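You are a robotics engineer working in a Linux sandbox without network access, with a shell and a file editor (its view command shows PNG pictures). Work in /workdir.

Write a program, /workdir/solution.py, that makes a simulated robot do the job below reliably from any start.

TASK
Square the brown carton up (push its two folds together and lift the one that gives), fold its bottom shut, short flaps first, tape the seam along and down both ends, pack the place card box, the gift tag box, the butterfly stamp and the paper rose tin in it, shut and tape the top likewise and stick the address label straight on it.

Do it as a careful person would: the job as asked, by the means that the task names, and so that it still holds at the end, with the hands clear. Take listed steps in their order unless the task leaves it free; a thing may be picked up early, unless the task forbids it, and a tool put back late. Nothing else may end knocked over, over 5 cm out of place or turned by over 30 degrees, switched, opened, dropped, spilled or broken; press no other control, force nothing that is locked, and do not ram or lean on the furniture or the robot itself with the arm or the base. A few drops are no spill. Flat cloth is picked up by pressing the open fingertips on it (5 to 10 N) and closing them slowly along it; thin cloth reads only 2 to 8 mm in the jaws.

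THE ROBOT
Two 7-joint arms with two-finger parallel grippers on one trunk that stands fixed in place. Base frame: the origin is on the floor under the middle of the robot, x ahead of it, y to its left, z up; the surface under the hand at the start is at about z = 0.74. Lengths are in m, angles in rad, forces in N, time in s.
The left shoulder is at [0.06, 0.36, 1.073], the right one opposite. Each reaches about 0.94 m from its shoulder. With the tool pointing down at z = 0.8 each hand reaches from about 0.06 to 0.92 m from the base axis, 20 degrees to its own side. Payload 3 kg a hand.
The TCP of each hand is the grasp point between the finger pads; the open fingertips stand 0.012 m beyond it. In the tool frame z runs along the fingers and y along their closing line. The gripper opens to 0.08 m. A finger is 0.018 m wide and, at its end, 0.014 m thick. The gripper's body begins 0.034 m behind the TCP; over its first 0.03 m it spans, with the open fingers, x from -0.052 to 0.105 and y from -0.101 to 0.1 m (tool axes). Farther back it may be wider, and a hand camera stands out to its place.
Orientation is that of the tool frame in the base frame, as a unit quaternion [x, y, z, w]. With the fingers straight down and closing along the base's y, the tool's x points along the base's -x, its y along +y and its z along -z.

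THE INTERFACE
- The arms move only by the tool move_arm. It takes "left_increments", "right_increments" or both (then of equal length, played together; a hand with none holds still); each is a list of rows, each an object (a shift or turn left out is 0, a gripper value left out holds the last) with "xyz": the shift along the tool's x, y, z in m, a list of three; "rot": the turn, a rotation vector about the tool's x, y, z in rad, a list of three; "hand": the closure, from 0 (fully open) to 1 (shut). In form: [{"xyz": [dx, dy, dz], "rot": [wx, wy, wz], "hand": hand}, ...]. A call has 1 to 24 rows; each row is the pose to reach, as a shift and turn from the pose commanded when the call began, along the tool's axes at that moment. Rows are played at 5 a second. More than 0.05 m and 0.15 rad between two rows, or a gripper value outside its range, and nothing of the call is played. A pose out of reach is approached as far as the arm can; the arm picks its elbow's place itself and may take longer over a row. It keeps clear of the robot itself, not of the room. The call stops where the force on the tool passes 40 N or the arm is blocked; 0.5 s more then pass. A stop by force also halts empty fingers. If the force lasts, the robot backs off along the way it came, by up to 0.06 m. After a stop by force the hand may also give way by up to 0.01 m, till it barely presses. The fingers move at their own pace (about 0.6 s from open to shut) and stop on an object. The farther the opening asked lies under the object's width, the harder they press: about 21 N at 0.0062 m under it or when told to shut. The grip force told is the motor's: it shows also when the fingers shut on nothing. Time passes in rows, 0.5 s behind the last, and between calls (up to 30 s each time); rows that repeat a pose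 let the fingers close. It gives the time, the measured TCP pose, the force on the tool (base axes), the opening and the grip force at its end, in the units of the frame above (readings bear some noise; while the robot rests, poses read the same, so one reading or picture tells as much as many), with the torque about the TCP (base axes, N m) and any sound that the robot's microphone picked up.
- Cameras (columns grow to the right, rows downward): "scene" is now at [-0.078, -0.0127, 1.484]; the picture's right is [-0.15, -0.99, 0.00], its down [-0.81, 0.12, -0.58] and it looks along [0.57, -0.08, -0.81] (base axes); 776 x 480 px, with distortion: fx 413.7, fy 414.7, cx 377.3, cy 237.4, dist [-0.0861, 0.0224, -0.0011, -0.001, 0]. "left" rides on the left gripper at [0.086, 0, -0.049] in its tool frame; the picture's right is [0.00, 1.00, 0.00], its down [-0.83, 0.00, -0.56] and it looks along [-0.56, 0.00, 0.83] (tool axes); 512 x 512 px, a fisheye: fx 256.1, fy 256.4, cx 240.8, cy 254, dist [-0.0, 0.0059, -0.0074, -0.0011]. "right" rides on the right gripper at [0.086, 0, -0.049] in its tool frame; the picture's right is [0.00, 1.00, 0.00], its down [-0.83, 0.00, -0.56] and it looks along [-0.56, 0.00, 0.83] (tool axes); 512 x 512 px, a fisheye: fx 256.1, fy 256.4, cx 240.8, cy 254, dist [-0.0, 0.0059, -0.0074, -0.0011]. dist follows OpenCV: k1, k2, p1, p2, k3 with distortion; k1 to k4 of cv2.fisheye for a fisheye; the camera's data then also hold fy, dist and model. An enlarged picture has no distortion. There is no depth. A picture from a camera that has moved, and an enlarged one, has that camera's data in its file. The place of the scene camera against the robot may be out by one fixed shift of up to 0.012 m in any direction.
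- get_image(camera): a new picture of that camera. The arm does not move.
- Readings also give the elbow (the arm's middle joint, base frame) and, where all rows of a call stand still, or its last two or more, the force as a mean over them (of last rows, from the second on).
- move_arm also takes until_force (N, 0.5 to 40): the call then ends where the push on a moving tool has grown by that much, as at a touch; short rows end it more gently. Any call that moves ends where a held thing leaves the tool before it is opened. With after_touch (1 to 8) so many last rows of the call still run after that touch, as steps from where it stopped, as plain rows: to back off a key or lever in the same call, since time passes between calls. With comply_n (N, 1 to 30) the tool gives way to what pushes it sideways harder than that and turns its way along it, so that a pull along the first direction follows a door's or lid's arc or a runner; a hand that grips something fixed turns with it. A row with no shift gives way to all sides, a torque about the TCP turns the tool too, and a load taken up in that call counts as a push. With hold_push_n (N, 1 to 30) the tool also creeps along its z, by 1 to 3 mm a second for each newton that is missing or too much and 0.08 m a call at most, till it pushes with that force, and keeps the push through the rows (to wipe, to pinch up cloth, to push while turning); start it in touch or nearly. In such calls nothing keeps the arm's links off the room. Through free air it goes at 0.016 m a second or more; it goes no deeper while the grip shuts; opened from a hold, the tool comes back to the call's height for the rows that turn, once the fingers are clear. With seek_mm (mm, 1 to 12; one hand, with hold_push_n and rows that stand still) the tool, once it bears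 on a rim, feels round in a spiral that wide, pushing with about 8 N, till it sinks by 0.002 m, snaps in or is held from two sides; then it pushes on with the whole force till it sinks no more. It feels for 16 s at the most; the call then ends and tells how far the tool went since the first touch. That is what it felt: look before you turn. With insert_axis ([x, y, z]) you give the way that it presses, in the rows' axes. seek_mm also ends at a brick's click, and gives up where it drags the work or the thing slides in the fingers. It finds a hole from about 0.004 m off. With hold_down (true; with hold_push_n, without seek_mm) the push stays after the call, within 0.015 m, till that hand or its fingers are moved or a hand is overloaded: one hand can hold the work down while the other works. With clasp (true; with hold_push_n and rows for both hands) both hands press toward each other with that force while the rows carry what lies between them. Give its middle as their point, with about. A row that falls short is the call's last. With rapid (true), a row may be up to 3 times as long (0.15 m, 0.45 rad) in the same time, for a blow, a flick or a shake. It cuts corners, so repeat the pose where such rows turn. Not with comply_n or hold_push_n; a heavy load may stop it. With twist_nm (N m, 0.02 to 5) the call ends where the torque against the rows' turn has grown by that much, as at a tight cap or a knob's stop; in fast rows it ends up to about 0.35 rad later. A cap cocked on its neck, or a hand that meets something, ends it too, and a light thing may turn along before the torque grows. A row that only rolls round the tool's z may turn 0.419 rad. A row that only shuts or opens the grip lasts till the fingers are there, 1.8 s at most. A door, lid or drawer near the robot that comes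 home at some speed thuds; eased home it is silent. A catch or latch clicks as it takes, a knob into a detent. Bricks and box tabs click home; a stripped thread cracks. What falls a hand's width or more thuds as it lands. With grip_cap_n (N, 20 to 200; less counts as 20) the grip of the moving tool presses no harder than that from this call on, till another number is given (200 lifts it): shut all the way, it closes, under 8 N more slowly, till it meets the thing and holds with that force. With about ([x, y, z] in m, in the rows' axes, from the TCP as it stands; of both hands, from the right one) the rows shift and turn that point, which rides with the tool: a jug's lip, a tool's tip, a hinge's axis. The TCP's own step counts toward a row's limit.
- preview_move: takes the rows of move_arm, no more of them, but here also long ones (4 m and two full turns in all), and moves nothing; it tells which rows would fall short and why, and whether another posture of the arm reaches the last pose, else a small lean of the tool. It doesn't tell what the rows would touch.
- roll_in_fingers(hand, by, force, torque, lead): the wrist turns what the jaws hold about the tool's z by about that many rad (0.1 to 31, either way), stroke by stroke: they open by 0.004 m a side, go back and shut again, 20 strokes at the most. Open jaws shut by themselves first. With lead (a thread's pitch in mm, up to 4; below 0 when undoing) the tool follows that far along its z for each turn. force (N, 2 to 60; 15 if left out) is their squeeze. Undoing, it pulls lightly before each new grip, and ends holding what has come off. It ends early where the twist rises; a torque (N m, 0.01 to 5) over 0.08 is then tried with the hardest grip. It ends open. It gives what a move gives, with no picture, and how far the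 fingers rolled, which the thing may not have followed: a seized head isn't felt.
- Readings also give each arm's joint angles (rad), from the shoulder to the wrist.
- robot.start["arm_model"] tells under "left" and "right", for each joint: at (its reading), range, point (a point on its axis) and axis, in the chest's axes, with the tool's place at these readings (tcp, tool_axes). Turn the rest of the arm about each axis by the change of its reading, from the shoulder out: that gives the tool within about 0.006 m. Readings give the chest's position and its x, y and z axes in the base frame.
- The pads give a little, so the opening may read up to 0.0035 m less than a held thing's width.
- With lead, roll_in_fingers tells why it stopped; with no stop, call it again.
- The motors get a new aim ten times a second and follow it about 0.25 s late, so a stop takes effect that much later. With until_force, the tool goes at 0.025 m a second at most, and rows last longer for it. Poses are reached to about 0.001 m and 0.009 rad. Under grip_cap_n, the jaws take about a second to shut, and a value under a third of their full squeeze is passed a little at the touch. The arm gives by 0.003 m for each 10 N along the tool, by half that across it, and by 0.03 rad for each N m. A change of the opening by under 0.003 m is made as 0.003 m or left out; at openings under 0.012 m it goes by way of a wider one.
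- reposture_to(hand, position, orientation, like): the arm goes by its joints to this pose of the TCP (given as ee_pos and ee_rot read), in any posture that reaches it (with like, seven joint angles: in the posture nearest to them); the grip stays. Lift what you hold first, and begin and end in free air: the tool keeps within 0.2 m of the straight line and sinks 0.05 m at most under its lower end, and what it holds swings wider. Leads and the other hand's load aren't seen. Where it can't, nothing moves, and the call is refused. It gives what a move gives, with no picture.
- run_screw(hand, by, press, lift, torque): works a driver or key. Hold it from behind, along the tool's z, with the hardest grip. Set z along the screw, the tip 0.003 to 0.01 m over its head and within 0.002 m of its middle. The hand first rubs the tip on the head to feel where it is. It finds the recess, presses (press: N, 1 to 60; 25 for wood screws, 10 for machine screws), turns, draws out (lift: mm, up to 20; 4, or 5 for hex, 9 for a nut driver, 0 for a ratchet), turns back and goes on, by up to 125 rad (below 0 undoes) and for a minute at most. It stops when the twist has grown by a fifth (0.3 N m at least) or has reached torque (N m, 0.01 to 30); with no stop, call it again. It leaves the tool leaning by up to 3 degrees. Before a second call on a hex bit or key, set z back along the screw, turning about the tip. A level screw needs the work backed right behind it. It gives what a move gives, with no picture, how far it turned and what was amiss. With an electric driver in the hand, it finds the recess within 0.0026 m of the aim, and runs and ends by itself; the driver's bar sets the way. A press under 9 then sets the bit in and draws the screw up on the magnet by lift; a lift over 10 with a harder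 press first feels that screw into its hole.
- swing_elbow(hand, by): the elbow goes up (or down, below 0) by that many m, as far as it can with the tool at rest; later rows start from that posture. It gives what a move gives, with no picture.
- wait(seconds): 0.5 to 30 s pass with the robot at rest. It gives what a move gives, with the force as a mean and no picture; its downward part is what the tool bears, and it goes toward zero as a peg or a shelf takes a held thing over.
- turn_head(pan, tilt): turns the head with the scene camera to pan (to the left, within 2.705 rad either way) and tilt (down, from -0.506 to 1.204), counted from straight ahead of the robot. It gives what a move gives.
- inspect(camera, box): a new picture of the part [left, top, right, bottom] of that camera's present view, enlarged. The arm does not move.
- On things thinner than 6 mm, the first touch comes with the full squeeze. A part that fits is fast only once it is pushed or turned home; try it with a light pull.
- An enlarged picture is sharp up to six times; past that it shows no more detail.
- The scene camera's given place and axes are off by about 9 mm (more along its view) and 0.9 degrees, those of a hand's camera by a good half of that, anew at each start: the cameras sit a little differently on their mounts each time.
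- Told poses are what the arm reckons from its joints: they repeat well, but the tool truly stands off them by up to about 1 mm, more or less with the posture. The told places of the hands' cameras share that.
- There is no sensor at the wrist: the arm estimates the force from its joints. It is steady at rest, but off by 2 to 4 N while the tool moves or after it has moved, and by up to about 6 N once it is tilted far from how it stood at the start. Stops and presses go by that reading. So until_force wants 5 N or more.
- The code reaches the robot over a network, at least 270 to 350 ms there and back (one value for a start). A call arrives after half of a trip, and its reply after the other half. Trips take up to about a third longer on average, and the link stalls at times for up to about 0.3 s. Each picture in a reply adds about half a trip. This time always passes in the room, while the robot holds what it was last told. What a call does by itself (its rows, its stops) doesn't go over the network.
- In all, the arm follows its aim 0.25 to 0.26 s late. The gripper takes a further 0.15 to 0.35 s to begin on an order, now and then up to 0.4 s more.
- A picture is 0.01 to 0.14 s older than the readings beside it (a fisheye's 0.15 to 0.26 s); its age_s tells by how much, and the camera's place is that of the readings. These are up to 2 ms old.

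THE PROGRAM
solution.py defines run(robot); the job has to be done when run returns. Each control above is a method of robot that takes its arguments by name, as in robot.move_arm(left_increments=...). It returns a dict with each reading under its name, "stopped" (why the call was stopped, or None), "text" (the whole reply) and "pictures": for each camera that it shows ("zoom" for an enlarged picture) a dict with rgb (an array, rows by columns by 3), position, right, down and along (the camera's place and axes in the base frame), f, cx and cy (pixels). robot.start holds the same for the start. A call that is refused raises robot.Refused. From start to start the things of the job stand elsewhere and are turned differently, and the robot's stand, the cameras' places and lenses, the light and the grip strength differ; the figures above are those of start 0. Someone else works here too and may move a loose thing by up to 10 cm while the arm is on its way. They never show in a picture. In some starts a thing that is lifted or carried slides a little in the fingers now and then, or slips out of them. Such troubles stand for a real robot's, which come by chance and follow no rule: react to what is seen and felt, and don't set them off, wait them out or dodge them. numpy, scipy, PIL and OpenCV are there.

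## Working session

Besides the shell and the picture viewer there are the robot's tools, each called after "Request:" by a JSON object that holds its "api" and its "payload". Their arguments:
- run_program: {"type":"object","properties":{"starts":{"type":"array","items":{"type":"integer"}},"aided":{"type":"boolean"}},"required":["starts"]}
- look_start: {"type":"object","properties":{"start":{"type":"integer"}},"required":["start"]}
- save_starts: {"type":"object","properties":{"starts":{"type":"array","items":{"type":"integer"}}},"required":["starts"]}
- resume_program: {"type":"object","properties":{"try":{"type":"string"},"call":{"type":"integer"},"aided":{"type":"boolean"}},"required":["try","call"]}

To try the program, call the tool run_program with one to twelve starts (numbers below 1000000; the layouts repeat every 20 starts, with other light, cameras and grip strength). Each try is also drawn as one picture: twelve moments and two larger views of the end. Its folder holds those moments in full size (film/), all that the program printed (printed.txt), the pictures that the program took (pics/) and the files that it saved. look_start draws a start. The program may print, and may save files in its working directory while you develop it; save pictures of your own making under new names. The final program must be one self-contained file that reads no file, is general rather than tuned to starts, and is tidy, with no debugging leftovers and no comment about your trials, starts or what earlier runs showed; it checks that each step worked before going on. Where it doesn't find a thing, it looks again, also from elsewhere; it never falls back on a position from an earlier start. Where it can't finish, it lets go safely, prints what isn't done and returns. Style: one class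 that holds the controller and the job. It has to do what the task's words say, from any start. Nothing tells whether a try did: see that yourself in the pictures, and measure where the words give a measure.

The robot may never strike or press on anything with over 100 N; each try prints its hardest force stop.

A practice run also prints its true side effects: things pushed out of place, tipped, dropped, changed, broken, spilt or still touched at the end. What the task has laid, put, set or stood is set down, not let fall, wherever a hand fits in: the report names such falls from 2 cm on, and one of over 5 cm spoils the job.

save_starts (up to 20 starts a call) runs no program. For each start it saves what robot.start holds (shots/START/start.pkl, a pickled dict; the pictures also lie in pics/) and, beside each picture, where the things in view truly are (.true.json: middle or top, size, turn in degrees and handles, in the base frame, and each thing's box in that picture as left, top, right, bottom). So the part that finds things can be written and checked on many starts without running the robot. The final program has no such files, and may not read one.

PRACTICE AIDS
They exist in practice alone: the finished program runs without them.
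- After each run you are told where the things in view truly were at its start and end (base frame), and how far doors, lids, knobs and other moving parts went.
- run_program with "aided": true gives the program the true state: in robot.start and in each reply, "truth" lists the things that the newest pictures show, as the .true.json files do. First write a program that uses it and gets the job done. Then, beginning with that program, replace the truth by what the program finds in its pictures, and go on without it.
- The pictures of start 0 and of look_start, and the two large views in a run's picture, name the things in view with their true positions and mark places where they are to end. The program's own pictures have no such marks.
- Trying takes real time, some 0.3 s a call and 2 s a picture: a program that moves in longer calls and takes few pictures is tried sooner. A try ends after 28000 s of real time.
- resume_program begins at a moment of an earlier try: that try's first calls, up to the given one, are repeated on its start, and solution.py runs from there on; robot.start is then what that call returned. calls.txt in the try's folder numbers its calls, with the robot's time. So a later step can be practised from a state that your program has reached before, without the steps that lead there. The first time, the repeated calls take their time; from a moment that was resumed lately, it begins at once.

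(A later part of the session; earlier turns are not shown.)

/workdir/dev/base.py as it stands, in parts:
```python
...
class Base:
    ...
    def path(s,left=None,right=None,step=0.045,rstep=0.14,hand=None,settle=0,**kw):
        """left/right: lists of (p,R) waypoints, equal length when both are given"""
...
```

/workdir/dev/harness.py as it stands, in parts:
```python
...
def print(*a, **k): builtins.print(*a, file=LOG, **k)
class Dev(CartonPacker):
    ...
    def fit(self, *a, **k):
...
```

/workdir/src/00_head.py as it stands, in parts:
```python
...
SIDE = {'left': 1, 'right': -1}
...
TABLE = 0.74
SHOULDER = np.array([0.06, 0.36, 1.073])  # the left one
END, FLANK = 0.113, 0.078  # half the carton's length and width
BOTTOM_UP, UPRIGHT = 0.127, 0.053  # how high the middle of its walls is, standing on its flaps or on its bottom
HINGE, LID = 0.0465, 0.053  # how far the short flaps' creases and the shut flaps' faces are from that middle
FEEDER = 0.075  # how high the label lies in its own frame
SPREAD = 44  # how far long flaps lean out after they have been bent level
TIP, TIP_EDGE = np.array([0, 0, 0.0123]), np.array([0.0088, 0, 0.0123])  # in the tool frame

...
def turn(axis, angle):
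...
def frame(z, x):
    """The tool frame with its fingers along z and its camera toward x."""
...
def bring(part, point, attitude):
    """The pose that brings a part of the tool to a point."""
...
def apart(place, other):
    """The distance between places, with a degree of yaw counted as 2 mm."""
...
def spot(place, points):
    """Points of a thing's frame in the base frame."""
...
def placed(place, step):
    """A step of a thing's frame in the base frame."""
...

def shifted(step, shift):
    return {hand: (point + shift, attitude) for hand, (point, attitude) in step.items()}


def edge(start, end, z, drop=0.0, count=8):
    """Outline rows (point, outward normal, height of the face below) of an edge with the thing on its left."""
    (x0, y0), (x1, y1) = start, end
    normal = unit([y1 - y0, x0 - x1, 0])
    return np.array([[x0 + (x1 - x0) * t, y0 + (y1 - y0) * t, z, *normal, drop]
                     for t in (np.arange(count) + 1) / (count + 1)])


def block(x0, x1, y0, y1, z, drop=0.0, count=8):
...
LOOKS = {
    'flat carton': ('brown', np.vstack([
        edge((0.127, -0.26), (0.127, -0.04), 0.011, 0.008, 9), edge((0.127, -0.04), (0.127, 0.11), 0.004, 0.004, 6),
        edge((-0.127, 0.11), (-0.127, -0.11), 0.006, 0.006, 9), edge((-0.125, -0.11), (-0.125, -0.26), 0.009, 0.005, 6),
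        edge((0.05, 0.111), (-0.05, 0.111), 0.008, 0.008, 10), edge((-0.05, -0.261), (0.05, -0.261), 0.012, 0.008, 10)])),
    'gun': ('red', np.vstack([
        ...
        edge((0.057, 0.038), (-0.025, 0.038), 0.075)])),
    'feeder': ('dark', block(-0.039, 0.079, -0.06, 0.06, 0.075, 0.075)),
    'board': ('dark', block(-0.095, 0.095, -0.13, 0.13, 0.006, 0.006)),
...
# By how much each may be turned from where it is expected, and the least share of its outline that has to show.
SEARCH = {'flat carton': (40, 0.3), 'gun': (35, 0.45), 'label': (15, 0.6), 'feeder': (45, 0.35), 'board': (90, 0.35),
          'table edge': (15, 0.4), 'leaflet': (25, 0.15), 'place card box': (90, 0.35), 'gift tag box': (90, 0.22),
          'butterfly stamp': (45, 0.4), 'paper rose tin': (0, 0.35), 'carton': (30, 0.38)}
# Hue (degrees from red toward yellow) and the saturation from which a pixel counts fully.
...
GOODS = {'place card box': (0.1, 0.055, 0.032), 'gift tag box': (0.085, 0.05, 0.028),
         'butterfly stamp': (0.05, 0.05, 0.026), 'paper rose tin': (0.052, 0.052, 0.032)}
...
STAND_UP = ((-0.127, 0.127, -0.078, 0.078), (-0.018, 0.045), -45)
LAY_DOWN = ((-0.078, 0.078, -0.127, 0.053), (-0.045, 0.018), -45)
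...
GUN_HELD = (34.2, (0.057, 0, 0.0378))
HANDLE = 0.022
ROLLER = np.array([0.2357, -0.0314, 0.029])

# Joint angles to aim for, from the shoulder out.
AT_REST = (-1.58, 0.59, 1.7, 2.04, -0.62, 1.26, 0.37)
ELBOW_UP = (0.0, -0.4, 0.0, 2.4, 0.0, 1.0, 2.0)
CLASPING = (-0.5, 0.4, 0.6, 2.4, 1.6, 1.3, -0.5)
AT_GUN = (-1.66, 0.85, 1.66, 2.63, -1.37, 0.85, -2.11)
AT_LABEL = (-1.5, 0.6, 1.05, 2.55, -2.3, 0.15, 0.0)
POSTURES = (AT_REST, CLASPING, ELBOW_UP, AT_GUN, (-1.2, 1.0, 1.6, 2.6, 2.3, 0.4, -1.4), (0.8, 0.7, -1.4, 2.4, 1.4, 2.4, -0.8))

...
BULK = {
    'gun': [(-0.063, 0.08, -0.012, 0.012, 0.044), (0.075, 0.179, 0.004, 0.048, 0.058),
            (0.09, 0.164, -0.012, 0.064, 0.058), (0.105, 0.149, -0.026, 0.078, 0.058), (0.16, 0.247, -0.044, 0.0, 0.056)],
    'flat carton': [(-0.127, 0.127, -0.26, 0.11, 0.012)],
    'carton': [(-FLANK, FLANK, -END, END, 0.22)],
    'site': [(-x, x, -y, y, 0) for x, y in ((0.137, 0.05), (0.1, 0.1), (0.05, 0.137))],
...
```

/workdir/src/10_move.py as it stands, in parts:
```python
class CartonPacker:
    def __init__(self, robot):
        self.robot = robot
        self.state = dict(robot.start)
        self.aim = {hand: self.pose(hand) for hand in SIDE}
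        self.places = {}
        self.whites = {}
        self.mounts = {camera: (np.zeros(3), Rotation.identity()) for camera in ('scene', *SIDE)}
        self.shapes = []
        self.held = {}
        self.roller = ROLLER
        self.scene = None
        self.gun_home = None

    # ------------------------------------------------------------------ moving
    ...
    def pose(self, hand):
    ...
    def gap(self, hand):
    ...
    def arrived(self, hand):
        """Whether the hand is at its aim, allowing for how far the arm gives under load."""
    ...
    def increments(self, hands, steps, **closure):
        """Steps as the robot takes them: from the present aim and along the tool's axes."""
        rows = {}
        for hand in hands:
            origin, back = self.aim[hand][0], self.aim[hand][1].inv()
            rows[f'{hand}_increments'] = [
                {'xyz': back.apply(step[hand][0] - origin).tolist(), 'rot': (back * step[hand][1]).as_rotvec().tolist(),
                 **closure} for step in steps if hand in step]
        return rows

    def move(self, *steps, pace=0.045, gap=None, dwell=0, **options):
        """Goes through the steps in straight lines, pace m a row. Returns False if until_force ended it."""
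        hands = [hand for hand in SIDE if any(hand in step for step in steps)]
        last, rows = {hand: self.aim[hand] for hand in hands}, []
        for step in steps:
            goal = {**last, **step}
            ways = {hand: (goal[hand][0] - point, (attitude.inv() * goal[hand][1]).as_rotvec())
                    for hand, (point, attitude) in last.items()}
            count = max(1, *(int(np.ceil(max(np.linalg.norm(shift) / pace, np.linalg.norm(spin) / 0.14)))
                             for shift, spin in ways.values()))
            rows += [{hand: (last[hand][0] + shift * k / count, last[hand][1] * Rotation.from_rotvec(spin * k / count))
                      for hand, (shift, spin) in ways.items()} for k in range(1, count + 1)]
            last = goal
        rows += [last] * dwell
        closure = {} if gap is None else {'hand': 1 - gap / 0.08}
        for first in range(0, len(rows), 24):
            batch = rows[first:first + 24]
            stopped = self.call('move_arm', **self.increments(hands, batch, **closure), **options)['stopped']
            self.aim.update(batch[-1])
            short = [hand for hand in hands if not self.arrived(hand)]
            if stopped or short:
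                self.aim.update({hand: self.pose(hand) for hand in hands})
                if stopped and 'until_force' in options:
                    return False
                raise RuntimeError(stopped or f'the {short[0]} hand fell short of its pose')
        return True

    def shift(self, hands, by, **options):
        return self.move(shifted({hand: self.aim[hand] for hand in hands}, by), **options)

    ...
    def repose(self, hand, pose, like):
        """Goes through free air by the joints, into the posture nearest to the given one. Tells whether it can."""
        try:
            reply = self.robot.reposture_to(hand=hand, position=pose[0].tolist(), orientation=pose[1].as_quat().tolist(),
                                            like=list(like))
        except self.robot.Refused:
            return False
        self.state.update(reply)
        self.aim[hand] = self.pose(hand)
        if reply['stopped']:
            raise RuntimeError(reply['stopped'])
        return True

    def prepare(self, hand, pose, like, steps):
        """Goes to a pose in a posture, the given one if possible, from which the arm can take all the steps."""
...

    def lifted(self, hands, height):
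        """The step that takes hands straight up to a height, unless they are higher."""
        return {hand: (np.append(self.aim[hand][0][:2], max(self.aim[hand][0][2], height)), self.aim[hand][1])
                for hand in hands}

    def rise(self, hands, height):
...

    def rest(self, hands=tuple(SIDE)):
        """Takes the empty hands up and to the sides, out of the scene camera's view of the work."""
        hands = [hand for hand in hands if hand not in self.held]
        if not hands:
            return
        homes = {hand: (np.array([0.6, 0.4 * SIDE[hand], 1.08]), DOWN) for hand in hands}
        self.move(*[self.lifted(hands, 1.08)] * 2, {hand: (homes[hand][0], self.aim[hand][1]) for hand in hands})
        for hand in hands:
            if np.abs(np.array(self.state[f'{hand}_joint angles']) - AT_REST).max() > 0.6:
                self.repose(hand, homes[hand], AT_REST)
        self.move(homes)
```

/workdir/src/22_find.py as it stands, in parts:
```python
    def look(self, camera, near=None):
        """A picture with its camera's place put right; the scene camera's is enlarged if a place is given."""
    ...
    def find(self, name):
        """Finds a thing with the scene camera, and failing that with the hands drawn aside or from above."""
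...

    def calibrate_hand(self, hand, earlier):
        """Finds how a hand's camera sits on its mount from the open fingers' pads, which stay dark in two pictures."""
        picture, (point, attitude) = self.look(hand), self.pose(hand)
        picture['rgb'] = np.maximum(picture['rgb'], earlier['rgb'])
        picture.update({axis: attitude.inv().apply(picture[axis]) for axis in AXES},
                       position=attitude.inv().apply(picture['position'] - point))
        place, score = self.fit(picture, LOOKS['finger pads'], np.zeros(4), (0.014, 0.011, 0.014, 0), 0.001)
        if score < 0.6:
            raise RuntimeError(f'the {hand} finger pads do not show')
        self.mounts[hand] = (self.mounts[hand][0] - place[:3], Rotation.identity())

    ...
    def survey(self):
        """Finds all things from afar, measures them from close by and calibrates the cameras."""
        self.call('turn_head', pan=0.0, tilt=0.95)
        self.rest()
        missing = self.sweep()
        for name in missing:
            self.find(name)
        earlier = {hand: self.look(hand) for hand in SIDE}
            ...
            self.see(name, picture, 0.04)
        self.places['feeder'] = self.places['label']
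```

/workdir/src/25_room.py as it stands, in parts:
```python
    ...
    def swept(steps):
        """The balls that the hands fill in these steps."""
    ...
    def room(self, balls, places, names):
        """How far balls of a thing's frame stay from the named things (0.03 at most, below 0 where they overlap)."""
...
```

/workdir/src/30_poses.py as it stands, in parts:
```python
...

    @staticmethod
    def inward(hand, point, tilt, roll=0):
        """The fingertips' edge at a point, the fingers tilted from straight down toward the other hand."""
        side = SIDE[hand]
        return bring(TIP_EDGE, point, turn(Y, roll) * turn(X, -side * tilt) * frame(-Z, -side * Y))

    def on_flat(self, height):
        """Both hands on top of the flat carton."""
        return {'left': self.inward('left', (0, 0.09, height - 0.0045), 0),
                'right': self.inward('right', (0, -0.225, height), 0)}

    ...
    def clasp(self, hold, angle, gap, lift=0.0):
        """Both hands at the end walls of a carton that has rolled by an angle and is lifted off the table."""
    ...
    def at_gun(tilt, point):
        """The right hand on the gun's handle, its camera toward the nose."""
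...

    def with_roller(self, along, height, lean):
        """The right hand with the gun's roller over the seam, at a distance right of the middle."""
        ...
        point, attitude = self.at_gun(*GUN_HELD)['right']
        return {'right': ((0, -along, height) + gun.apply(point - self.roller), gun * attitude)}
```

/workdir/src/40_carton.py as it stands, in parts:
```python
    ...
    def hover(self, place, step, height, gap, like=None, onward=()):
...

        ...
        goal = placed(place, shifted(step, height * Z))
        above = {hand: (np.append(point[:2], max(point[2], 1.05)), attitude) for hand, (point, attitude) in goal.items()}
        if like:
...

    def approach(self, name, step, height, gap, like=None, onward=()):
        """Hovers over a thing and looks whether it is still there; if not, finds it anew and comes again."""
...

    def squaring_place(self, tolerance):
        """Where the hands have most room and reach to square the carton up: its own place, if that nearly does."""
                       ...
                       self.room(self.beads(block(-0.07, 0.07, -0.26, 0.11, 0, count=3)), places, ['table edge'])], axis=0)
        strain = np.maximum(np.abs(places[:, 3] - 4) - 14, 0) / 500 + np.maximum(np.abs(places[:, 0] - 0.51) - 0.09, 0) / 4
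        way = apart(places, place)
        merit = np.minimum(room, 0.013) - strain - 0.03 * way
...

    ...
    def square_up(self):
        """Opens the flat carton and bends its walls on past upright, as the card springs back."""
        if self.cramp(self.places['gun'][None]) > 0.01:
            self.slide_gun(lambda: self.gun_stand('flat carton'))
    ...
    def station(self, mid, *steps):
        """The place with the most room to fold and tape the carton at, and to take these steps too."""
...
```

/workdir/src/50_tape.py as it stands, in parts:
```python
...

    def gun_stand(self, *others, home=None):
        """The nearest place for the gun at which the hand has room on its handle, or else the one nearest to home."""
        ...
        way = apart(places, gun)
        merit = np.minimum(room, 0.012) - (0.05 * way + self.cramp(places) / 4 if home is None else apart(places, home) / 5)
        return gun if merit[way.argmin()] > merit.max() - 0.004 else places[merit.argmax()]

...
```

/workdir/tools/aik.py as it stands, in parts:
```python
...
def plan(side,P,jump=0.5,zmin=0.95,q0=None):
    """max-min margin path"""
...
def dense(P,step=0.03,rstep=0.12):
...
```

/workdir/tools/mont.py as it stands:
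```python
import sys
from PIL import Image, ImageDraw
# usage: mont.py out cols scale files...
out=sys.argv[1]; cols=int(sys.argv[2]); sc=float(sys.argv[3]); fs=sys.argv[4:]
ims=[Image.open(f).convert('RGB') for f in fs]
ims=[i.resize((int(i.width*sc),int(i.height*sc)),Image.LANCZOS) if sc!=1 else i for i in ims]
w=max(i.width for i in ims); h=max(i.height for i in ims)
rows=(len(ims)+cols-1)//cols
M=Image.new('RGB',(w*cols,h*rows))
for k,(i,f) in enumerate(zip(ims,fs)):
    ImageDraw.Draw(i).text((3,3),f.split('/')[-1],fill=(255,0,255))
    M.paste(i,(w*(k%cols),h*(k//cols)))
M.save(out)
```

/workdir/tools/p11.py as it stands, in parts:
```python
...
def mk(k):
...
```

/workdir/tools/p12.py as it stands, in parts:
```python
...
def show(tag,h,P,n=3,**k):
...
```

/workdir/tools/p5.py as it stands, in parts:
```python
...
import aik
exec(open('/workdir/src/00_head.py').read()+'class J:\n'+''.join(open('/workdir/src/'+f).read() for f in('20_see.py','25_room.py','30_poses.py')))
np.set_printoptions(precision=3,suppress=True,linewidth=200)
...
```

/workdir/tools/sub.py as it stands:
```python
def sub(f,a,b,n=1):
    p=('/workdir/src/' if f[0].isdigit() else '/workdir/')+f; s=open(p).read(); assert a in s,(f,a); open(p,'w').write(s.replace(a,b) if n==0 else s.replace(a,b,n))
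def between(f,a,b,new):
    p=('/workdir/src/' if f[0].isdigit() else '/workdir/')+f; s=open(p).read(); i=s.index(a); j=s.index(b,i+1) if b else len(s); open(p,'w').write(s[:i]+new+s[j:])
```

```bash
cd /workdir; grep -E 'PREVIEW|repose|==' runs/074_start0/log.txt | sed 's/  */ /g' | cut -c1-330; echo; grep -hE 'PREVIEW' runs/074_start{13,10,3,5,9}/log.txt | sed 's/  */ /g' | cut -c1-300;  grep -E 'repose|==' runs/074_start13/log.txt | sed 's/  */ /g' | cut -c1-200 | tail -5
```

```text
== 1 find the things: call 19 t 33 flat c 1.1 -1.4 -0.5 | gun 2.3 -1.2 0.6 | feeder 3.6 0.2 0.8 | board 1.8 -1.0 -0.2 | leafle 6.8 -2.2 -0.3 | | place 1.2 -1.6 0.2 | gift t 2.8 -2.0 0.5 | butter 1.3 -0.4 0.1 | paper 2.0 -1.8 0.0 | label 3.6 0.2 0.8
 #20 repose right ['slide_gun', 'grasp'] True [-2. 1.4 2.2 2.8 -0.9 1.6 0.8]
 #21 PREVIEW ['right_increments'] ['run', 'square_up', 'slide_gun'] right hand would fall short: row 2, 3 (row 2: joint 4 at its end (1 is at the shoulder); short by 0.021 m and 0.0 rad; another posture of the arm reaches the last pose)
 #22 repose right ['slide_gun', 'grasp'] True [-0.4 -0.9 0.4 2.8 0.4 1.2 -0.3]
 #34 repose left ['slide_flat', 'approach'] True [ 0.2 -0.5 0.5 2.6 0.3 1. 2.1]
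 #36 repose right ['slide_flat', 'approach'] True [ 0.1 -0.7 0.3 2.7 0.2 1.1 1.8]
 #49 repose left ['open_folds', 'approach'] True [ 0.2 -0.4 0.3 2.6 0.3 1. 1.7]
 #51 repose right ['open_folds', 'approach'] True [ 0. -0.8 0.3 2.8 0.4 1.1 1.7]
== 2 square the carton up: call 70 t 159 [ 0.392 -0.053 0.74 -8.765] rw76 carton -0.1 -11.7 -0.8
 #71 repose left ['roll_over', 'approach'] True [ 0.1 -0.2 0.1 2.7 1.6 1.5 -0.2]
 #73 repose right ['roll_over', 'approach'] True [-1.7 1.6 1.7 2.7 2.8 -0.4 -2. ]
 #74 PREVIEW ['right_increments'] ['run', 'stand_up', 'roll_over'] right hand would fall short: row 18, 19, 20 (row 18: joint 2, 5 at its end (1 is at the shoulder); short by 0.016 m and 0.105 rad; another posture of the arm reaches the last pose)
 #75 repose right ['roll_over', 'approach'] True [ 1.4 -1.7 -1.4 2.7 2.6 -0.4 -1.8]
 #76 PREVIEW ['right_increments'] ['run', 'stand_up', 'roll_over'] right hand would fall short: row 18, 19, 20 (row 18: joint 2, 5 at its end (1 is at the shoulder); short by 0.016 m and 0.105 rad; another posture of the arm reaches the last pose)
 #77 repose right ['roll_over', 'approach'] True [ 1.4 -1.7 -1.4 2.7 2.6 -0.4 -1.8]
 #78 PREVIEW ['right_increments'] ['run', 'stand_up', 'roll_over'] right hand would fall short: row 18, 19, 20 (row 18: joint 2, 5 at its end (1 is at the shoulder); short by 0.016 m and 0.105 rad; another posture of the arm reaches the last pose)
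 #79 repose right ['roll_over', 'approach'] True [-1.7 1.3 1.4 2.7 -2.7 -0.4 -2.9]

 #490 PREVIEW ['right_increments'] ['<module>', 'run', 'stick_label'] right hand would fall short: row 1, 2 (row 1: the arm would meet the robot's body; short by 0.122 m and 0.0 rad; another posture of the arm reaches the last pose)
 #492 PREVIEW ['right_increments'] ['<module>', 'run', 'stick_label'] right hand would fall short: row 1, 2 (row 1: the arm would meet the robot's body; short by 0.122 m and 0.0 rad; another posture of the arm reaches the last pose)
 #494 PREVIEW ['right_increments'] ['<module>', 'run', 'stick_label'] right hand would fall short: row 1 (row 1: joint 2, 4 at its end (1 is at the shoulder); short by 0.09 m and 0.0 rad; another posture of the arm reaches the last pose)
 #496 PREVIEW ['right_increments'] ['<module>', 'run', 'stick_label'] right hand would fall short: row 1, 2 (row 1: the arm would meet the robot's body; short by 0.111 m and 0.0 rad; another posture of the arm reaches the last pose)
 #498 PREVIEW ['right_increments'] ['<module>', 'run', 'stick_label'] right hand would fall short: row 1, 2 (row 1: the arm would meet the robot's body; short by 0.109 m and 0.0 rad; another posture of the arm reaches the last pose)
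 #500 PREVIEW ['right_increments'] ['<module>', 'run', 'stick_label'] right hand would fall short: row 1 (row 1: joint 2, 4 at its end (1 is at the shoulder); short by 0.09 m and 0.0 rad; another posture of the arm reaches the last pose)
 #502 PREVIEW ['right_increments'] ['<module>', 'run', 'stick_label'] right hand would fall short: row 1, 2 (row 1: the arm would meet the robot's body; short by 0.11 m and 0.0 rad; another posture of the arm reaches the last pose)
 #70 repose left ['roll_over', 'approach'] True [-0.7 0.1 0.5 2.4 1.3 1.7 -0.1]
 #72 repose right ['roll_over', 'approach'] True [ 0.1 -0.2 0.2 2.7 2.1 1.2 -0.2]
== 3 stand it bottom up: call 88 t 197 [ 0.51 0.095 0.74 -15. ] rw88 carton 3.0 -2.0 0.0
== 4 fold the bottom shut: call 104 t 234 [ 0.51 0.095 0.74 -15. ] bbf44 fbf45 ftf1 lbf88 rbf90 rw87 carton 0.5 -0.5 -1.0
 #105 repose right ['take_gun', 'grasp'] True [-1.7 1.2 2.2 2.8 -1.4 1.3 -1.6]
```

```bash
cd /workdir; cp -r src /workdir/dev/src_ctx9; cat > /tmp/e.py <<'E'
exec(open('/workdir/tools/sub.py').read())
sub('00_head.py',"TIP, TIP_EDGE = np.array([0, 0, 0.0123]), np.array([0.0088, 0, 0.0123])  # in the tool frame",
"TIP, TIP_EDGE, WRIST = np.array([(0, 0, 0.0123), (0.0088, 0, 0.0123), (0, 0, -0.207)])  # in the tool frame")
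sub('00_head.py','''def edge(start''','''def wrist(hand, pose):
    """Where the wrist is from its shoulder."""
    return pose[0] + pose[1].apply(WRIST) - SHOULDER * (1, SIDE[hand], 1)


def overhead(step, height=1.05):
    """A step raised to a height, and drawn forward where a wrist would be too near its shoulder."""
    raised = {}
    for hand, (point, attitude) in step.items():
        x, y, _ = wrist(hand, (point, attitude))
        forward = max(np.sqrt(max(0.36 ** 2 - y ** 2, 0)) - x, 0)
        raised[hand] = (np.array([point[0] + forward, point[1], max(point[2], height)]), attitude)
    return raised


def edge(start''')
sub('00_head.py',"AT_LABEL = (-1.5, 0.6, 1.05, 2.55, -2.3, 0.15, 0.0)","AT_LABEL = {'left': (0.5, 0.9, 0.9, 1.6, -1.4, 1.1, -3.0), 'right': (-1.5, 0.5, 1.05, 2.55, -2.3, 0.0, 0.2)}")
sub('00_head.py',"POSTURES = (AT_REST, CLASPING, ELBOW_UP, AT_GUN, (-1.2, 1.0, 1.6, 2.6, 2.3, 0.4, -1.4), (0.8, 0.7, -1.4, 2.4, 1.4, 2.4, -0.8))",
"POSTURES = (AT_REST, CLASPING, ELBOW_UP, AT_GUN, (0.0, -0.1, -0.3, 2.5, -2.6, -0.2, 0.9))")
between('10_move.py','    def lifted(','    def rest(','''    def rise(self, hands, height=1.05):
        low = {hand: self.aim[hand] for hand in hands if self.aim[hand][0][2] < height - 0.005}
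        if low:
            self.move(overhead(low, height))

''')
between('10_move.py',"        self.move(*[self.lifted(hands, 1.08)]","        for hand in hands:\n            if np.abs",
'''        self.move(*[overhead({hand: self.aim[hand] for hand in hands}, 1.08)] * 2,
                  {hand: (homes[hand][0], self.aim[hand][1]) for hand in hands}, roughly=True)
''')
sub('10_move.py','def move(self, *steps, pace=0.045, gap=None, dwell=0, **options):','def move(self, *steps, pace=0.045, gap=None, dwell=0, roughly=False, **options):')
sub('10_move.py','''            short = [hand for hand in hands if not self.arrived(hand)]
            if stopped or short:
                self.aim.update({hand: self.pose(hand) for hand in hands})
                if stopped and 'until_force' in options:
                    return False
                raise RuntimeError(stopped or f'the {short[0]} hand fell short of its pose')
''','''            short = [hand for hand in hands if not self.arrived(hand)]
            if stopped or short:
                self.aim.update({hand: self.pose(hand) for hand in hands})
            self.check_loads(stopped or '')
            if stopped and 'until_force' in options:
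                return False
            if stopped or short and not (roughly and min(self.aim[hand][0][2] for hand in short) > 1.0):
                raise RuntimeError(stopped or f'the {short[0]} hand fell short of its pose')
''')
E
python3 /tmp/e.py; grep -n "lifted" src/*; python3 - <<'E'
import re,glob
for f in sorted(glob.glob('/workdir/runs/074_start*/log.txt')):
    L=[l for l in open(f) if 'INHAND' in l]; print(f,len(L))
print(''.join(re.sub(' +',' ',l) for l in open('/workdir/runs/074_start3/log.txt') if 'INHAND' in l)[-2600:])
E
```

```text
src/30_poses.py:32:        """Both hands at the end walls of a carton that has rolled by an angle and is lifted off the table."""
src/40_carton.py:16:        self.move(*[self.lifted(goal, 1.05)] * 2, above, above, goal, gap=gap)
src/50_tape.py:65:            lifted = placed(self.places['gun'], shifted(step, 0.27 * Z))
src/50_tape.py:66:            if self.grasp('gun', step, HANDLE, AT_GUN, [lifted, *onward]):
/workdir/runs/074_start0/log.txt 0
/workdir/runs/074_start10/log.txt 1
/workdir/runs/074_start13/log.txt 1
/workdir/runs/074_start3/log.txt 8
/workdir/runs/074_start5/log.txt 8
/workdir/runs/074_start9/log.txt 8
 #97 INHAND gun [ 24. -18. 27. -54. -1. -25.] tilt 0 gap 0.0218 take_gun
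 #173 INHAND gun [ 23. -17. 27. -54. -0. -26.] tilt 0 gap 0.0218 take_gun
 #270 INHAND place card box [-17. -0. 6.] tilt 0 gap 0.0538 pack
 #284 INHAND gift tag box [-4. -1. 9.] tilt 0 gap 0.0488 pack
 #298 INHAND butterfly stamp [-3. 1. 9.] tilt 0 gap 0.0495 pack
 #312 INHAND paper rose tin [-1. -0. 12.] tilt 0 gap 0.0503 pack
 #345 INHAND gun [ 24. -17. 27. -54. -0. -25.] tilt 0 gap 0.0218 take_gun
 #423 INHAND gun [ 23. -17. 27. -54. -0. -26.] tilt 0 gap 0.0218 take_gun
```

```bash
cd /workdir; ls runs/074_start9/pics | tail -12; tail -40 runs/074_start9/calls.txt | cut -c1-110; sed -n '448,453p' runs/074_start3/calls.txt | cut -c1-200
```

```text
495_zoom.json
495_zoom.png
532_right.json
532_right.png
536_zoom.json
536_zoom.png
540_right.json
540_right.png
545_zoom.json
545_zoom.png
567_zoom.json
567_zoom.png
473 1057.3 s move_arm
474 1060.7 s reposture_to
475 1061.7 s move_arm
476 1068.1 s move_arm
477 1069.3 s move_arm
478 1069.6 s get_image
479 1073.4 s move_arm
480 1076.6 s reposture_to
481 1077.6 s move_arm
482 1078.0 s inspect
483 1081.8 s reposture_to
484 1082.2 s preview_move
485 1085.4 s move_arm
486 1085.8 s get_image
487 1088.8 s move_arm
488 1091.4 s move_arm
489 1093.4 s move_arm
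490 1097.3 s move_arm
491 1097.6 s inspect
492 1103.1 s move_arm
493 1108.4 s move_arm
494 1110.2 s move_arm
495 1114.3 s move_arm
496 1115.7 s move_arm
497 1121.5 s move_arm
498 1124.0 s move_arm
499 1125.6 s move_arm
500 1126.7 s move_arm
501 1127.7 s move_arm
502 1128.7 s move_arm
503 1129.8 s move_arm
504 1132.9 s move_arm
505 1137.3 s move_arm
506 1143.0 s move_arm
507 1144.6 s move_arm
508 1149.0 s move_arm
509 1153.1 s move_arm
510 1155.5 s reposture_to
511 1156.6 s move_arm
512 1156.9 s inspect
448 960.0 s move_arm
449 961.2 s move_arm
450 963.5 s move_arm
451 969.1 s move_arm
452 969.4 s get_image
```

```bash
cd /workdir; python3 tools/mont.py /tmp/m.png 3 0.9 runs/074_start9/pics/540_right.png runs/074_start9/pics/545_zoom.png runs/074_start9/pics/567_zoom.png 2>&1; ls runs/074_start9 runs/074_start9/film; ls runs/074_start3/pics | tail -3
```

```text
runs/074_start9:
calls.txt
film
film.png
log.txt
look_bare_spots_150.pkl
look_bare_spots_226.pkl
look_bare_spots_398.pkl
look_bare_spots_478.pkl
pics
printed.txt
solution.py
state_1.pkl
state_10.pkl
state_11.pkl
state_12.pkl
state_13.pkl
state_14.pkl
state_2.pkl
state_3.pkl
state_4.pkl
state_5.pkl
state_6.pkl
state_7.pkl
state_8.pkl
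state_9.pkl

runs/074_start9/film:
00_0s.png
01_32s.png
02_67s.png
03_131s.png
04_184s.png
05_263s.png
06_378s.png
07_526s.png
08_691s.png
09_853s.png
10_1001s.png
11_1157s.png
482_zoom.png
506_scene.json
506_scene.png
```

View /tmp/m.png

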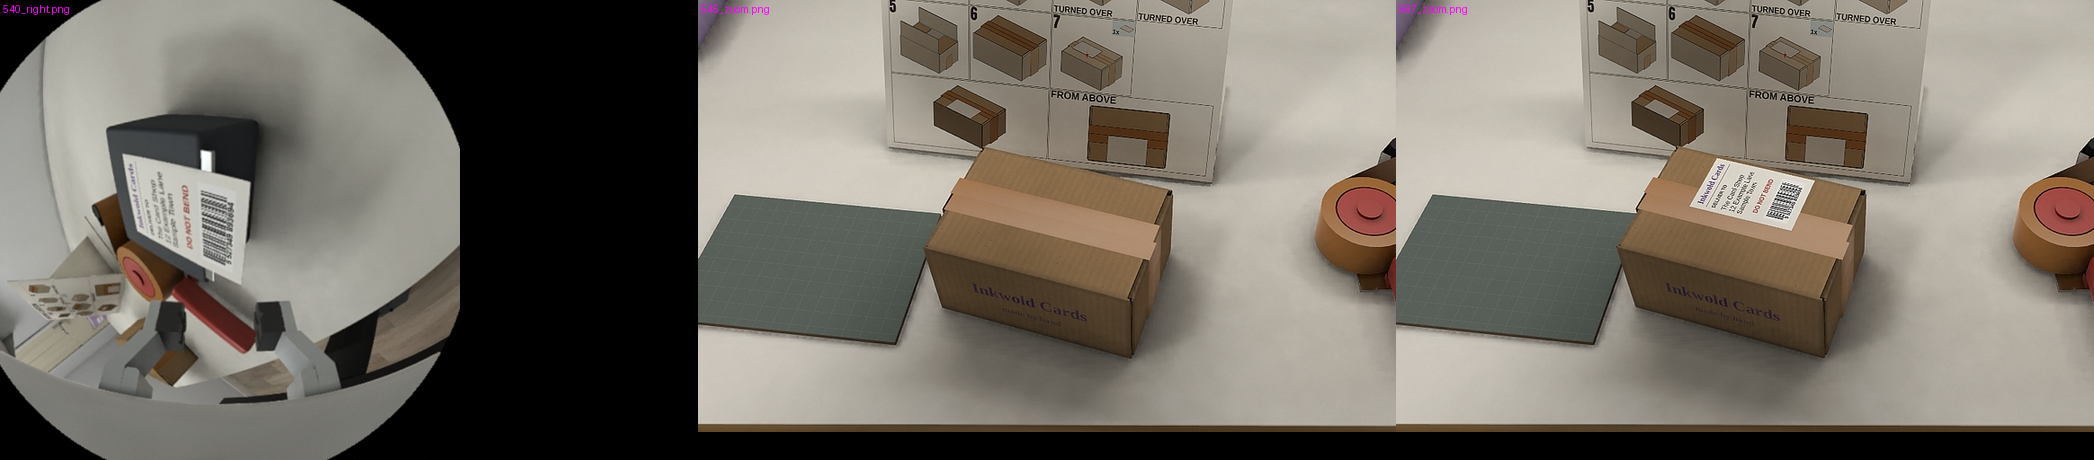

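```bash
cd /workdir; cat > tools/p15.py <<'E'
import sys; sys.path.insert(0,'/workdir/tools')
from p12 import *
def lab(along,height,cam=-1,pitch=55): return bring(TIP,(along,0,FEEDER+height),turn(Y,pitch)*frame(X,cam*Y))
for c in ((0.43,0.2),(0.5,0.05),(0.56,0.0),(0.43,-0.03)):
    G=np.array([c[0]+0.038,c[1],TABLE+UPRIGHT+LID-FEEDER,75])
    P=[placed(G,{'h':lab(a,h)})['h'] for a,h in ((0,0.2),(0,0.083),(-0.033,0.019),(-0.065,0.019))]
    show(c,'right',P,2)
for k in (0,19,14,7,9,3):
    L=np.array(A[k]['feeder'],float)
    S=[placed(L,{'right':lab(a,h)}) for a,h in ((-0.072,0.046),(-0.072,-0.004),(-0.036,-0.004),(-0.058,0.027),(-0.07,0.07))]
    P=[s['right'] for s in [overhead(S[0])]+S+[overhead(S[-1])]]
    show(k,'right',P,2)
E
python3 tools/p15.py
```

```text
(0.43, 0.2) right
    0.77 [-0.3  0.8  1.3  2.  -1.   0.5 -1.4] [-0.2  0.9  0.9  2.1 -1.5  0.2 -1. ]
    0.18 [-1.7 -0.3  2.6  2.   0.8  0.5 -2.6] [-1.6 -0.5  2.5  2.1  1.7  0.4 -3.3]
(0.5, 0.05) right
    0.76 [-0.8  0.9  1.5  2.1 -0.9  0.6 -1.7] [-0.7  0.9  1.1  2.3 -1.3  0.2 -1.6]
    0.38 [ 2.4 -1.1 -1.5  2.1 -1.2  0.8 -1.6] [ 2.4 -1.1 -2.   2.3 -1.4  0.4 -1.5]
(0.56, 0.0) right
    0.81 [-0.8  0.8  1.5  2.1 -0.7  0.6 -1.9] [-0.7  0.9  1.1  2.2 -0.9  0.2 -2. ]
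    0.47 [ 2.3 -1.2 -1.5  2.  -1.1  0.8 -1.7] [ 2.3 -1.2 -1.9  2.2 -1.3  0.5 -1.8]
(0.43, -0.03) right
    0.48 [-1.1  1.1  1.8  2.4 -1.1  0.7 -1.6] [-1.   0.8  1.2  2.6 -1.5  0.1 -1.5]
    0.48 [ 2.  -1.1 -1.4  2.4 -1.1  0.7 -1.6] [ 2.1 -0.8 -2.   2.6 -1.5  0.1 -1.5]
0 right
    0.17 [ 0.6 -0.5 -1.   2.6 -1.2  0.4 -0.7] [ 0.7 -0.6 -1.   2.6 -1.2  0.5 -0.7]
    0.17 [ 1.1 -1.4 -1.2  2.6 -1.7  1.3 -0.6] [ 0.7 -0.6 -1.   2.6 -1.2  0.5 -0.7]
19 right
    0.18 [-2.3  0.6  2.1  2.6 -1.2  0.4 -0.8] [-2.2  0.7  2.   2.6 -1.3  0.5 -0.7]
    0.18 [-2.4  0.5  2.2  2.7 -1.1  0.4 -0.8] [-2.2  0.7  2.   2.6 -1.3  0.5 -0.7]
14 right
    0.23 [-2.3  0.8  1.9  2.7 -1.1  0.5 -1.2] [-2.3  0.8  1.9  2.7 -1.1  0.5 -1.2]
    0.23 [ 0.8 -0.8 -1.2  2.7 -1.1  0.5 -1.2] [ 0.8 -0.8 -1.2  2.7 -1.1  0.5 -1.2]
7 right
    0.33 [-2.2  0.9  1.9  2.6 -1.3  0.6 -0.9] [-2.2  0.8  2.   2.6 -1.3  0.5 -0.9]
    0.33 [ 0.9 -0.9 -1.2  2.6 -1.3  0.6 -0.9] [ 0.9 -0.8 -1.2  2.6 -1.3  0.5 -0.9]
9 right
    0.28 [-2.3  1.3  1.9  2.7 -1.2  0.8 -1.6] [-2.3  1.2  1.9  2.7 -1.2  0.8 -1.6]
    0.28 [ 0.8 -1.3 -1.3  2.7 -1.2  0.8 -1.6] [ 0.8 -1.2 -1.3  2.7 -1.2  0.8 -1.6]
3 right
    0.58 [-2.2  1.1  1.8  2.4 -0.8  0.8 -2.2] [-2.2  1.1  1.8  2.4 -0.8  0.8 -2.2]
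    0.58 [ 0.9 -1.1 -1.4  2.4 -0.8  0.8 -2.2] [ 0.9 -1.1 -1.4  2.4 -0.8  0.8 -2.2]
```

```bash
cd /workdir; cat > /tmp/e.py <<'E'
exec(open('/workdir/tools/sub.py').read())
sub('00_head.py',"AT_LABEL = {'left': (0.5, 0.9, 0.9, 1.6, -1.4, 1.1, -3.0), 'right': (-1.5, 0.5, 1.05, 2.55, -2.3, 0.0, 0.2)}",
"""PEELING = {'left': (0.5, 0.9, 0.9, 1.6, -1.4, 1.1, -3.0), 'right': (-1.5, 0.5, 1.05, 2.55, -2.3, 0.0, 0.2)}
LAYING = {'left': (0.1, 0.5, 0.7, 1.8, -0.8, 1.5, -2.2), 'right': (-0.8, 0.9, 1.5, 2.1, -0.9, 0.6, -1.7)}""")
sub('00_head.py',"ROLLER = np.array([0.2357, -0.0314, 0.029])\n","""ROLLER = np.array([0.2357, -0.0314, 0.029])
# The label's place in the carton's frame: along the seam, in the middle of the front flap, by then the far one.
LABEL_PLACE = np.array([0.038, 0, UPRIGHT + LID - FEEDER, 90])
""")
sub('00_head.py',"""SEARCH = {""","""LOOKS['stuck label'] = ('light', block(-0.057, 0.057, -0.038, 0.038, FEEDER))
SEARCH = {""") if 0 else None
sub('00_head.py',"""    'feeder': ('dark',""","""    'laid label': ('light', block(-0.057, 0.057, -0.038, 0.038, FEEDER)),
    'feeder': ('dark',""")
sub('00_head.py',"""'paper rose tin': (0, 0.35), 'carton': (30, 0.38)}""","""'paper rose tin': (0, 0.35), 'carton': (30, 0.38), 'laid label': (30, 0.3)}""")
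sub('00_head.py',"def shifted(step, shift):","""def within(place, inner):
    \"\"\"A place of a thing's frame in the base frame.\"\"\"
    return np.append(spot(place, inner[:3]), place[3] + inner[3])


def shifted(step, shift):""")
sub('10_move.py',"""        self.held = {}
        self.roller = ROLLER
        self.scene = None
        self.gun_home = None
""","""        self.held = {}  # what each hand carries or holds down
        self.stray = None  # what has slipped out of a hand and is not found yet
        self.scene = None
        self.gun_home = self.gun_left = None  # where the gun belongs, and where the hand last left it
""")
sub('30_poses.py','self.roller','ROLLER')
sub('10_move.py','''    def shift(self, hands''','''    def check_loads(self, stopped):
        """Raises if a thing has slipped out of a hand, and notes where that was."""
        widths = {'gun': HANDLE, **{name: size[1] for name, size in GOODS.items()}}
        for hand, name in list(self.held.items()):
            if self.gap(hand) < widths.get(name, 0) - 0.008 or ('left the tool' in stopped and f'{hand} hand' in stopped):
                del self.held[hand]
                self.stray, self.places[name] = name, np.append(self.pose(hand)[0][:2], (TABLE, 0))
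                raise RuntimeError(f'the {name} slipped out of the {hand} hand')

    def shift(self, hands''')
sub('10_move.py','''        self.aim[hand] = self.pose(hand)
        if reply['stopped']:''','''        self.aim[hand] = self.pose(hand)
        self.check_loads(reply['stopped'] or '')
        if reply['stopped']:''')
sub('22_find.py','''    def calibrate_hand(''','''    def find_stray(self):
        """Finds what has slipped out of a hand, however it is turned, on the table or on the board."""
        name, picture = self.stray, self.look('scene')
        span = (0.25, 0.25, 0, 180 if name == 'gun' else SEARCH[name][0])
        place = self.places[name] = self.fit(picture, LOOKS[name], self.places[name], span, 0.012 if name == 'gun' else 0.008)[0]
        if name in GOODS and self.room(np.zeros((1, 4)), place[None], ['board'])[0] < 0:
            place[2] += BULK['board'][0][4]
        self.find(name)
        self.stray = None

    def calibrate_hand(''')
sub('22_find.py',"        self.places['feeder'] = self.places['label']\n","        self.places['feeder'] = self.places['label']\n        self.gun_home = self.gun_left = self.places['gun']\n")
between('30_poses.py',"    @staticmethod\n    def at_label(","    def with_roller",'''    @staticmethod
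    def at_label(hand, along, height):
        """The fingertips over the label's middle line, slanting so that they close across its faces."""
        return {hand: bring(TIP, (along, 0, FEEDER + height), turn(Y, 55) * frame(X, -Y))}

''')
between('40_carton.py',"        above = {hand: (np.append(point[:2], max","    def approach(",'''        above = overhead(goal)
        self.rise(goal)
        for hand in goal if like else ():
            self.prepare(hand, above[hand], like, [goal, placed(place, step), *onward])
        self.move(above, above, goal, gap=gap)

''')
sub('25_room.py','''    @staticmethod
    def grid(''','''    @staticmethod
    def cramp(step, places, least):
        """By how much a wrist comes nearer to its shoulder than least, if the hands take a step at each place."""
        origins, spins = places[:, 0] + 1j * places[:, 1], np.exp(1j * np.radians(places[:, 3]))
        spans = [np.abs(origins + spins * complex(*(point + attitude.apply(WRIST))[:2])
                        - complex(SHOULDER[0], SIDE[hand] * SHOULDER[1])) for hand, (point, attitude) in step.items()]
        return np.maximum(least - np.min(spans, axis=0), 0)

    @staticmethod
    def grid(''')
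sub('40_carton.py',"""        strain = np.maximum(np.abs(places[:, 3] - 4) - 14, 0) / 500 + np.maximum(np.abs(places[:, 0] - 0.51) - 0.09, 0) / 4
""","""        strain = (np.maximum(np.abs(places[:, 3] - 4) - 14, 0) / 500 + np.maximum(np.abs(places[:, 0] - 0.51) - 0.09, 0) / 4
                  + self.cramp(shifted(self.clasp(STAND_UP, 0, 0.03), -0.08 * Y), places, 0.36) / 4)
""")
sub('40_carton.py',"if self.cramp(self.places['gun'][None]) > 0.01:","if self.cramp(self.at_gun(*GUN_HELD), self.places['gun'][None], GUN_SPAN) > 0.01:")
sub('00_head.py',"HANDLE = 0.022\n","GUN_SPAN = 0.29  # how far from its shoulder the wrist has to be for that\nHANDLE = 0.022\n")
between('50_tape.py',"    @staticmethod\n    def cramp(","    def gun_stand(","")
sub('50_tape.py',"""        merit = np.minimum(room, 0.012) - (0.05 * way + self.cramp(places) / 4 if home is None else apart(places, home) / 5)
""","""        strain = 0.05 * way + self.cramp(self.at_gun(*GUN_HELD), places, GUN_SPAN) / 4
        merit = np.minimum(room, 0.012) - (strain if home is None else apart(places, home) / 5)
""")
E
python3 /tmp/e.py; cat > tools/p16.py <<'E'
exec(open('/workdir/tools/p11.py').read().split("if __name__")[0])
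import aik
for k in range(20):
    s=mk(k); s.places['label']=s.places['feeder']; g0=s.places['gun']
    if s.cramp(s.at_gun(*GUN_HELD), g0[None], GUN_SPAN) > 0.01: s.places['gun']=s.gun_stand('flat carton')
    f0=s.places['flat carton']; f=s.squaring_place(0.003)
    cr=s.cramp(shifted(s.clasp(STAND_UP,0,0.03),-0.08*Y),f[None],0.36)[0]
    del s.places['flat carton']; g1=s.places['gun']; s.places['gun']=s.gun_stand()
    site=s.places['site']=s.station(BOTTOM_UP, s.clasp(STAND_UP, 90, 0.015), s.clasp(LAY_DOWN, 0, 0.015)); s.places['gun']=g1; s.places['carton']=site
    g=s.places['gun']=s.gun_stand('site','carton')
    out=[]
    for mid in (BOTTOM_UP,UPRIGHT):
        top=mid+LID; step=s.at_gun(*GUN_HELD)
        P=[placed(g,shifted(step,h*Z))['right'] for h in (0,0.12)]+[placed(site,s.with_roller(a,top+h,l))['right'] for a,h,l in ((0.17,0.08,45),(-0.012,0.04,30))]
        P2=[placed(site,s.with_roller(0.24,top+0.01,70))['right'],P[1]]
        pts=np.vstack([block(*b[:4],z,count=4)[:,:3] for b in BULK['gun'] for z in (0,b[4])]); p0,R0=step['right']; loc=R0.inv().apply(pts-p0)
        res=[]
        for Q in (P[1:3],P2):
            W=np.vstack([np.vstack([np.c_[p+R.apply(loc),np.zeros(len(loc))],s.swept([{'right':(p,R)}])]) for p,R in aik.dense(Q)]); W[:,2]-=TABLE
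            BULK['carton']=[(-FLANK,FLANK,-END,END,top+0.01)]
            res.append(s.room(W,np.array([[0,0,TABLE,0.]]),['carton','feeder','leaflet'])[0])
        m=aik.plan(-1,aik.dense(P+[placed(site,s.with_roller(a,top+h,l))['right'] for a,h,l in ((0.111,0,50),(0.125,0,80),(0.12,-0.06,80))]+P2+P[:1],0.04,0.15),zmin=0.9)[0]
        out.append('%.3f %.3f m%.2f'%(*res,m))
    BULK['carton']=[(-FLANK,FLANK,-END,END,0.22)]
    print(k,'flat',f[[0,1,3]],'d%.0f cr%.0f'%(apart(f,f0)*1e3,cr*1e3),'gun',g[[0,1,3]],'d%.0f'%(apart(g,g0)*1e3),'site',site[:2],*out)
E
python3 tools/p16.py
```

```text
0 flat [0.425 0.035 2.   ] d63 cr32 gun [ 0.426 -0.328 -9.   ] d118 site [0.455 0.025] 0.009 0.007 m0.25 0.008 0.000 m0.24
1 flat [0.44 0.17 2.  ] d73 cr9 gun [ 0.382 -0.238  0.   ] d0 site [0.54 0.08] 0.030 0.030 m0.22 0.030 0.030 m0.23
2 flat [ 0.524  0.096 -4.   ] d64 cr0 gun [ 0.473 -0.291 -2.   ] d16 site [0.52  0.055] 0.030 0.030 m0.31 0.028 0.028 m0.24
3 flat [0.606 0.066 4.   ] d0 cr0 gun [ 0.549 -0.334  0.   ] d25 site [0.565 0.05 ] 0.030 0.030 m0.30 0.030 0.030 m0.23
4 flat [0.498 0.097 9.   ] d23 cr0 gun [ 0.49 -0.31  5.  ] d0 site [0.52 0.05] 0.030 0.030 m0.31 0.030 0.030 m0.24
5 flat [ 0.484  0.216 -7.   ] d11 cr0 gun [ 0.43  -0.187 16.   ] d28 site [0.415 0.12 ] 0.030 0.030 m0.30 0.030 0.030 m0.27
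6 flat [0.59  0.061 2.   ] d0 cr0 gun [ 0.514 -0.34  -7.   ] d22 site [0.57 0.05] 0.030 0.030 m0.30 0.030 0.030 m0.23
7 flat [0.5   0.095 0.   ] d27 cr0 gun [ 0.421 -0.307  0.   ] d15 site [0.51 0.05] 0.030 0.030 m0.27 0.030 0.030 m0.24
8 flat [ 0.541  0.119 -5.465] d73 cr0 gun [ 0.479 -0.294  7.535] d10 site [0.515 0.07 ] 0.030 0.030 m0.32 0.030 0.030 m0.24
9 flat [ 0.509  0.112 -4.   ] d40 cr0 gun [ 0.438 -0.288  3.248] d0 site [0.51  0.075] 0.030 0.030 m0.32 0.030 0.030 m0.24
10 flat [ 0.419  0.287 -4.   ] d88 cr0 gun [  0.315  -0.102 -11.692] d0 site [0.435 0.225] 0.030 0.030 m0.17 0.030 0.030 m0.18
11 flat [0.564 0.074 5.   ] d71 cr0 gun [ 0.531 -0.321 -7.   ] d0 site [0.57 0.05] 0.030 0.030 m0.30 0.030 0.030 m0.23
12 flat [ 0.465  0.271 -2.233] d38 cr0 gun [ 0.368 -0.16   4.   ] d24 site [0.525 0.17 ] 0.030 0.030 m0.27 0.030 0.030 m0.24
13 flat [  0.516   0.181 -10.   ] d131 cr0 gun [  0.358  -0.208 -12.   ] d19 site [0.505 0.1  ] 0.030 0.030 m0.16 0.030 0.030 m0.17
14 flat [ 0.475  0.119 -1.   ] d96 cr0 gun [ 0.403 -0.281  7.275] d16 site [0.505 0.095] 0.030 0.030 m0.23 0.030 0.030 m0.24
15 flat [0.5   0.032 3.   ] d30 cr0 gun [ 0.466 -0.342 -3.   ] d15 site [0.5  0.05] 0.030 0.030 m0.32 0.030 0.030 m0.24
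16 flat [0.5   0.195 0.   ] d27 cr0 gun [ 0.421 -0.207  0.   ] d15 site [0.56 0.13] 0.030 0.030 m0.31 0.030 0.030 m0.24
17 flat [ 0.531  0.077 -9.797] d11 cr0 gun [ 0.433 -0.328  2.   ] d0 site [0.51 0.05] 0.030 0.030 m0.29 0.030 0.030 m0.24
18 flat [ 0.492  0.05  -4.   ] d64 cr0 gun [ 0.395 -0.35   6.   ] d0 site [0.425 0.005] 0.030 0.030 m0.16 0.030 0.030 m0.16
19 flat [0.446 0.154 0.   ] d91 cr0 gun [  0.37   -0.226 -10.571] d59 site [0.43  0.105] 0.030 0.030 m0.12 0.030 0.030 m0.13
```

```bash
cd /workdir; cat > tools/p17.py <<'E'
src=open('/workdir/tools/p16.py').read().replace('for k in range(20):','for k in (0,19,18):').replace("res.append(s.room(W,np.array([[0,0,TABLE,0.]]),['carton','feeder','leaflet'])[0])","res.append(0); print([round(s.room(W,np.array([[0,0,TABLE,0.]]),[n])[0],3) for n in ['carton','feeder','leaflet']],s.places['leaflet'])")
src+='''
    import p12
    a=np.append(spot(f,(0,-0.08,0)),f[3])
    for h in SIDE:
        S=[placed(a,s.clasp(STAND_UP,0,0.03,0.06))]+[placed(a+(site-a)*t/90,s.clasp(STAND_UP,t,0,0.02)) for t in range(0,91,15)]+[placed(site,s.clasp(STAND_UP,90,0.04,0.12))]
        p12.show('clasp',h,[x[h] for x in [overhead(S[0])]+S+[overhead(S[-1],1.08)]],1)
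'''
exec(src)
E
python3 tools/p17.py
```

```text
[np.float64(0.03), np.float64(0.03), np.float64(0.009)] [ 0.618 -0.142  0.74   1.   ]
[np.float64(0.03), np.float64(0.03), np.float64(0.007)] [ 0.618 -0.142  0.74   1.   ]
[np.float64(0.03), np.float64(0.03), np.float64(0.008)] [ 0.618 -0.142  0.74   1.   ]
[np.float64(0.03), np.float64(0.03), np.float64(0.0)] [ 0.618 -0.142  0.74   1.   ]
0 flat [0.425 0.035 2.   ] d63 cr32 gun [ 0.426 -0.328 -9.   ] d118 site [0.455 0.025] 0.000 0.000 m0.25 0.000 0.000 m0.24
clasp left
    0.32 [-1.5  0.9  1.8  2.7  1.4  0.5 -0.2] [-1.   0.4  1.1  2.1  1.   1.5  1.7]
clasp right
    0.31 [ 1.7  0.7 -1.9  2.7  1.7  2.2 -0.1] [ 1.4 -0.8 -1.2  2.7  1.4  0.7  1.5]
[np.float64(0.03), np.float64(0.03), np.float64(0.03)] [0.636 0.065 0.74  7.297]
[np.float64(0.03), np.float64(0.03), np.float64(0.03)] [0.636 0.065 0.74  7.297]
[np.float64(0.03), np.float64(0.03), np.float64(0.03)] [0.636 0.065 0.74  7.297]
[np.float64(0.03), np.float64(0.03), np.float64(0.03)] [0.636 0.065 0.74  7.297]
19 flat [0.446 0.154 0.   ] d91 cr0 gun [  0.37   -0.226 -10.571] d59 site [0.43  0.105] 0.000 0.000 m0.12 0.000 0.000 m0.13
clasp left
    0.33 [ 1.6  0.7 -1.9  2.7  1.7  2.1 -0.2] [ 0.9  0.6 -1.3  2.1  1.4  2.3  1.4]
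clasp right
    0.36 [-1.5  0.8  1.9  2.7  1.5  0.6 -0.2] [-1.4  0.9  1.9  2.6  1.7  0.4  1.3]
[np.float64(0.03), np.float64(0.03), np.float64(0.03)] [ 0.671  0.04   0.74  -4.   ]
[np.float64(0.03), np.float64(0.03), np.float64(0.03)] [ 0.671  0.04   0.74  -4.   ]
[np.float64(0.03), np.float64(0.03), np.float64(0.03)] [ 0.671  0.04   0.74  -4.   ]
[np.float64(0.03), np.float64(0.03), np.float64(0.03)] [ 0.671  0.04   0.74  -4.   ]
18 flat [ 0.492  0.05  -4.   ] d64 cr0 gun [ 0.395 -0.35   6.   ] d0 site [0.425 0.005] 0.000 0.000 m0.16 0.000 0.000 m0.16
clasp left
    0.51 [-1.5  0.4  1.7  2.5  1.4  1.1 -0.1] [-0.8  0.2  0.8  2.2  1.2  1.6  1.6]
clasp right
    0.23 [-2.   0.4  2.   2.7  1.4  1.1 -0.1] [-1.9  0.7  2.   2.7  1.4  0.8  1.5]
```

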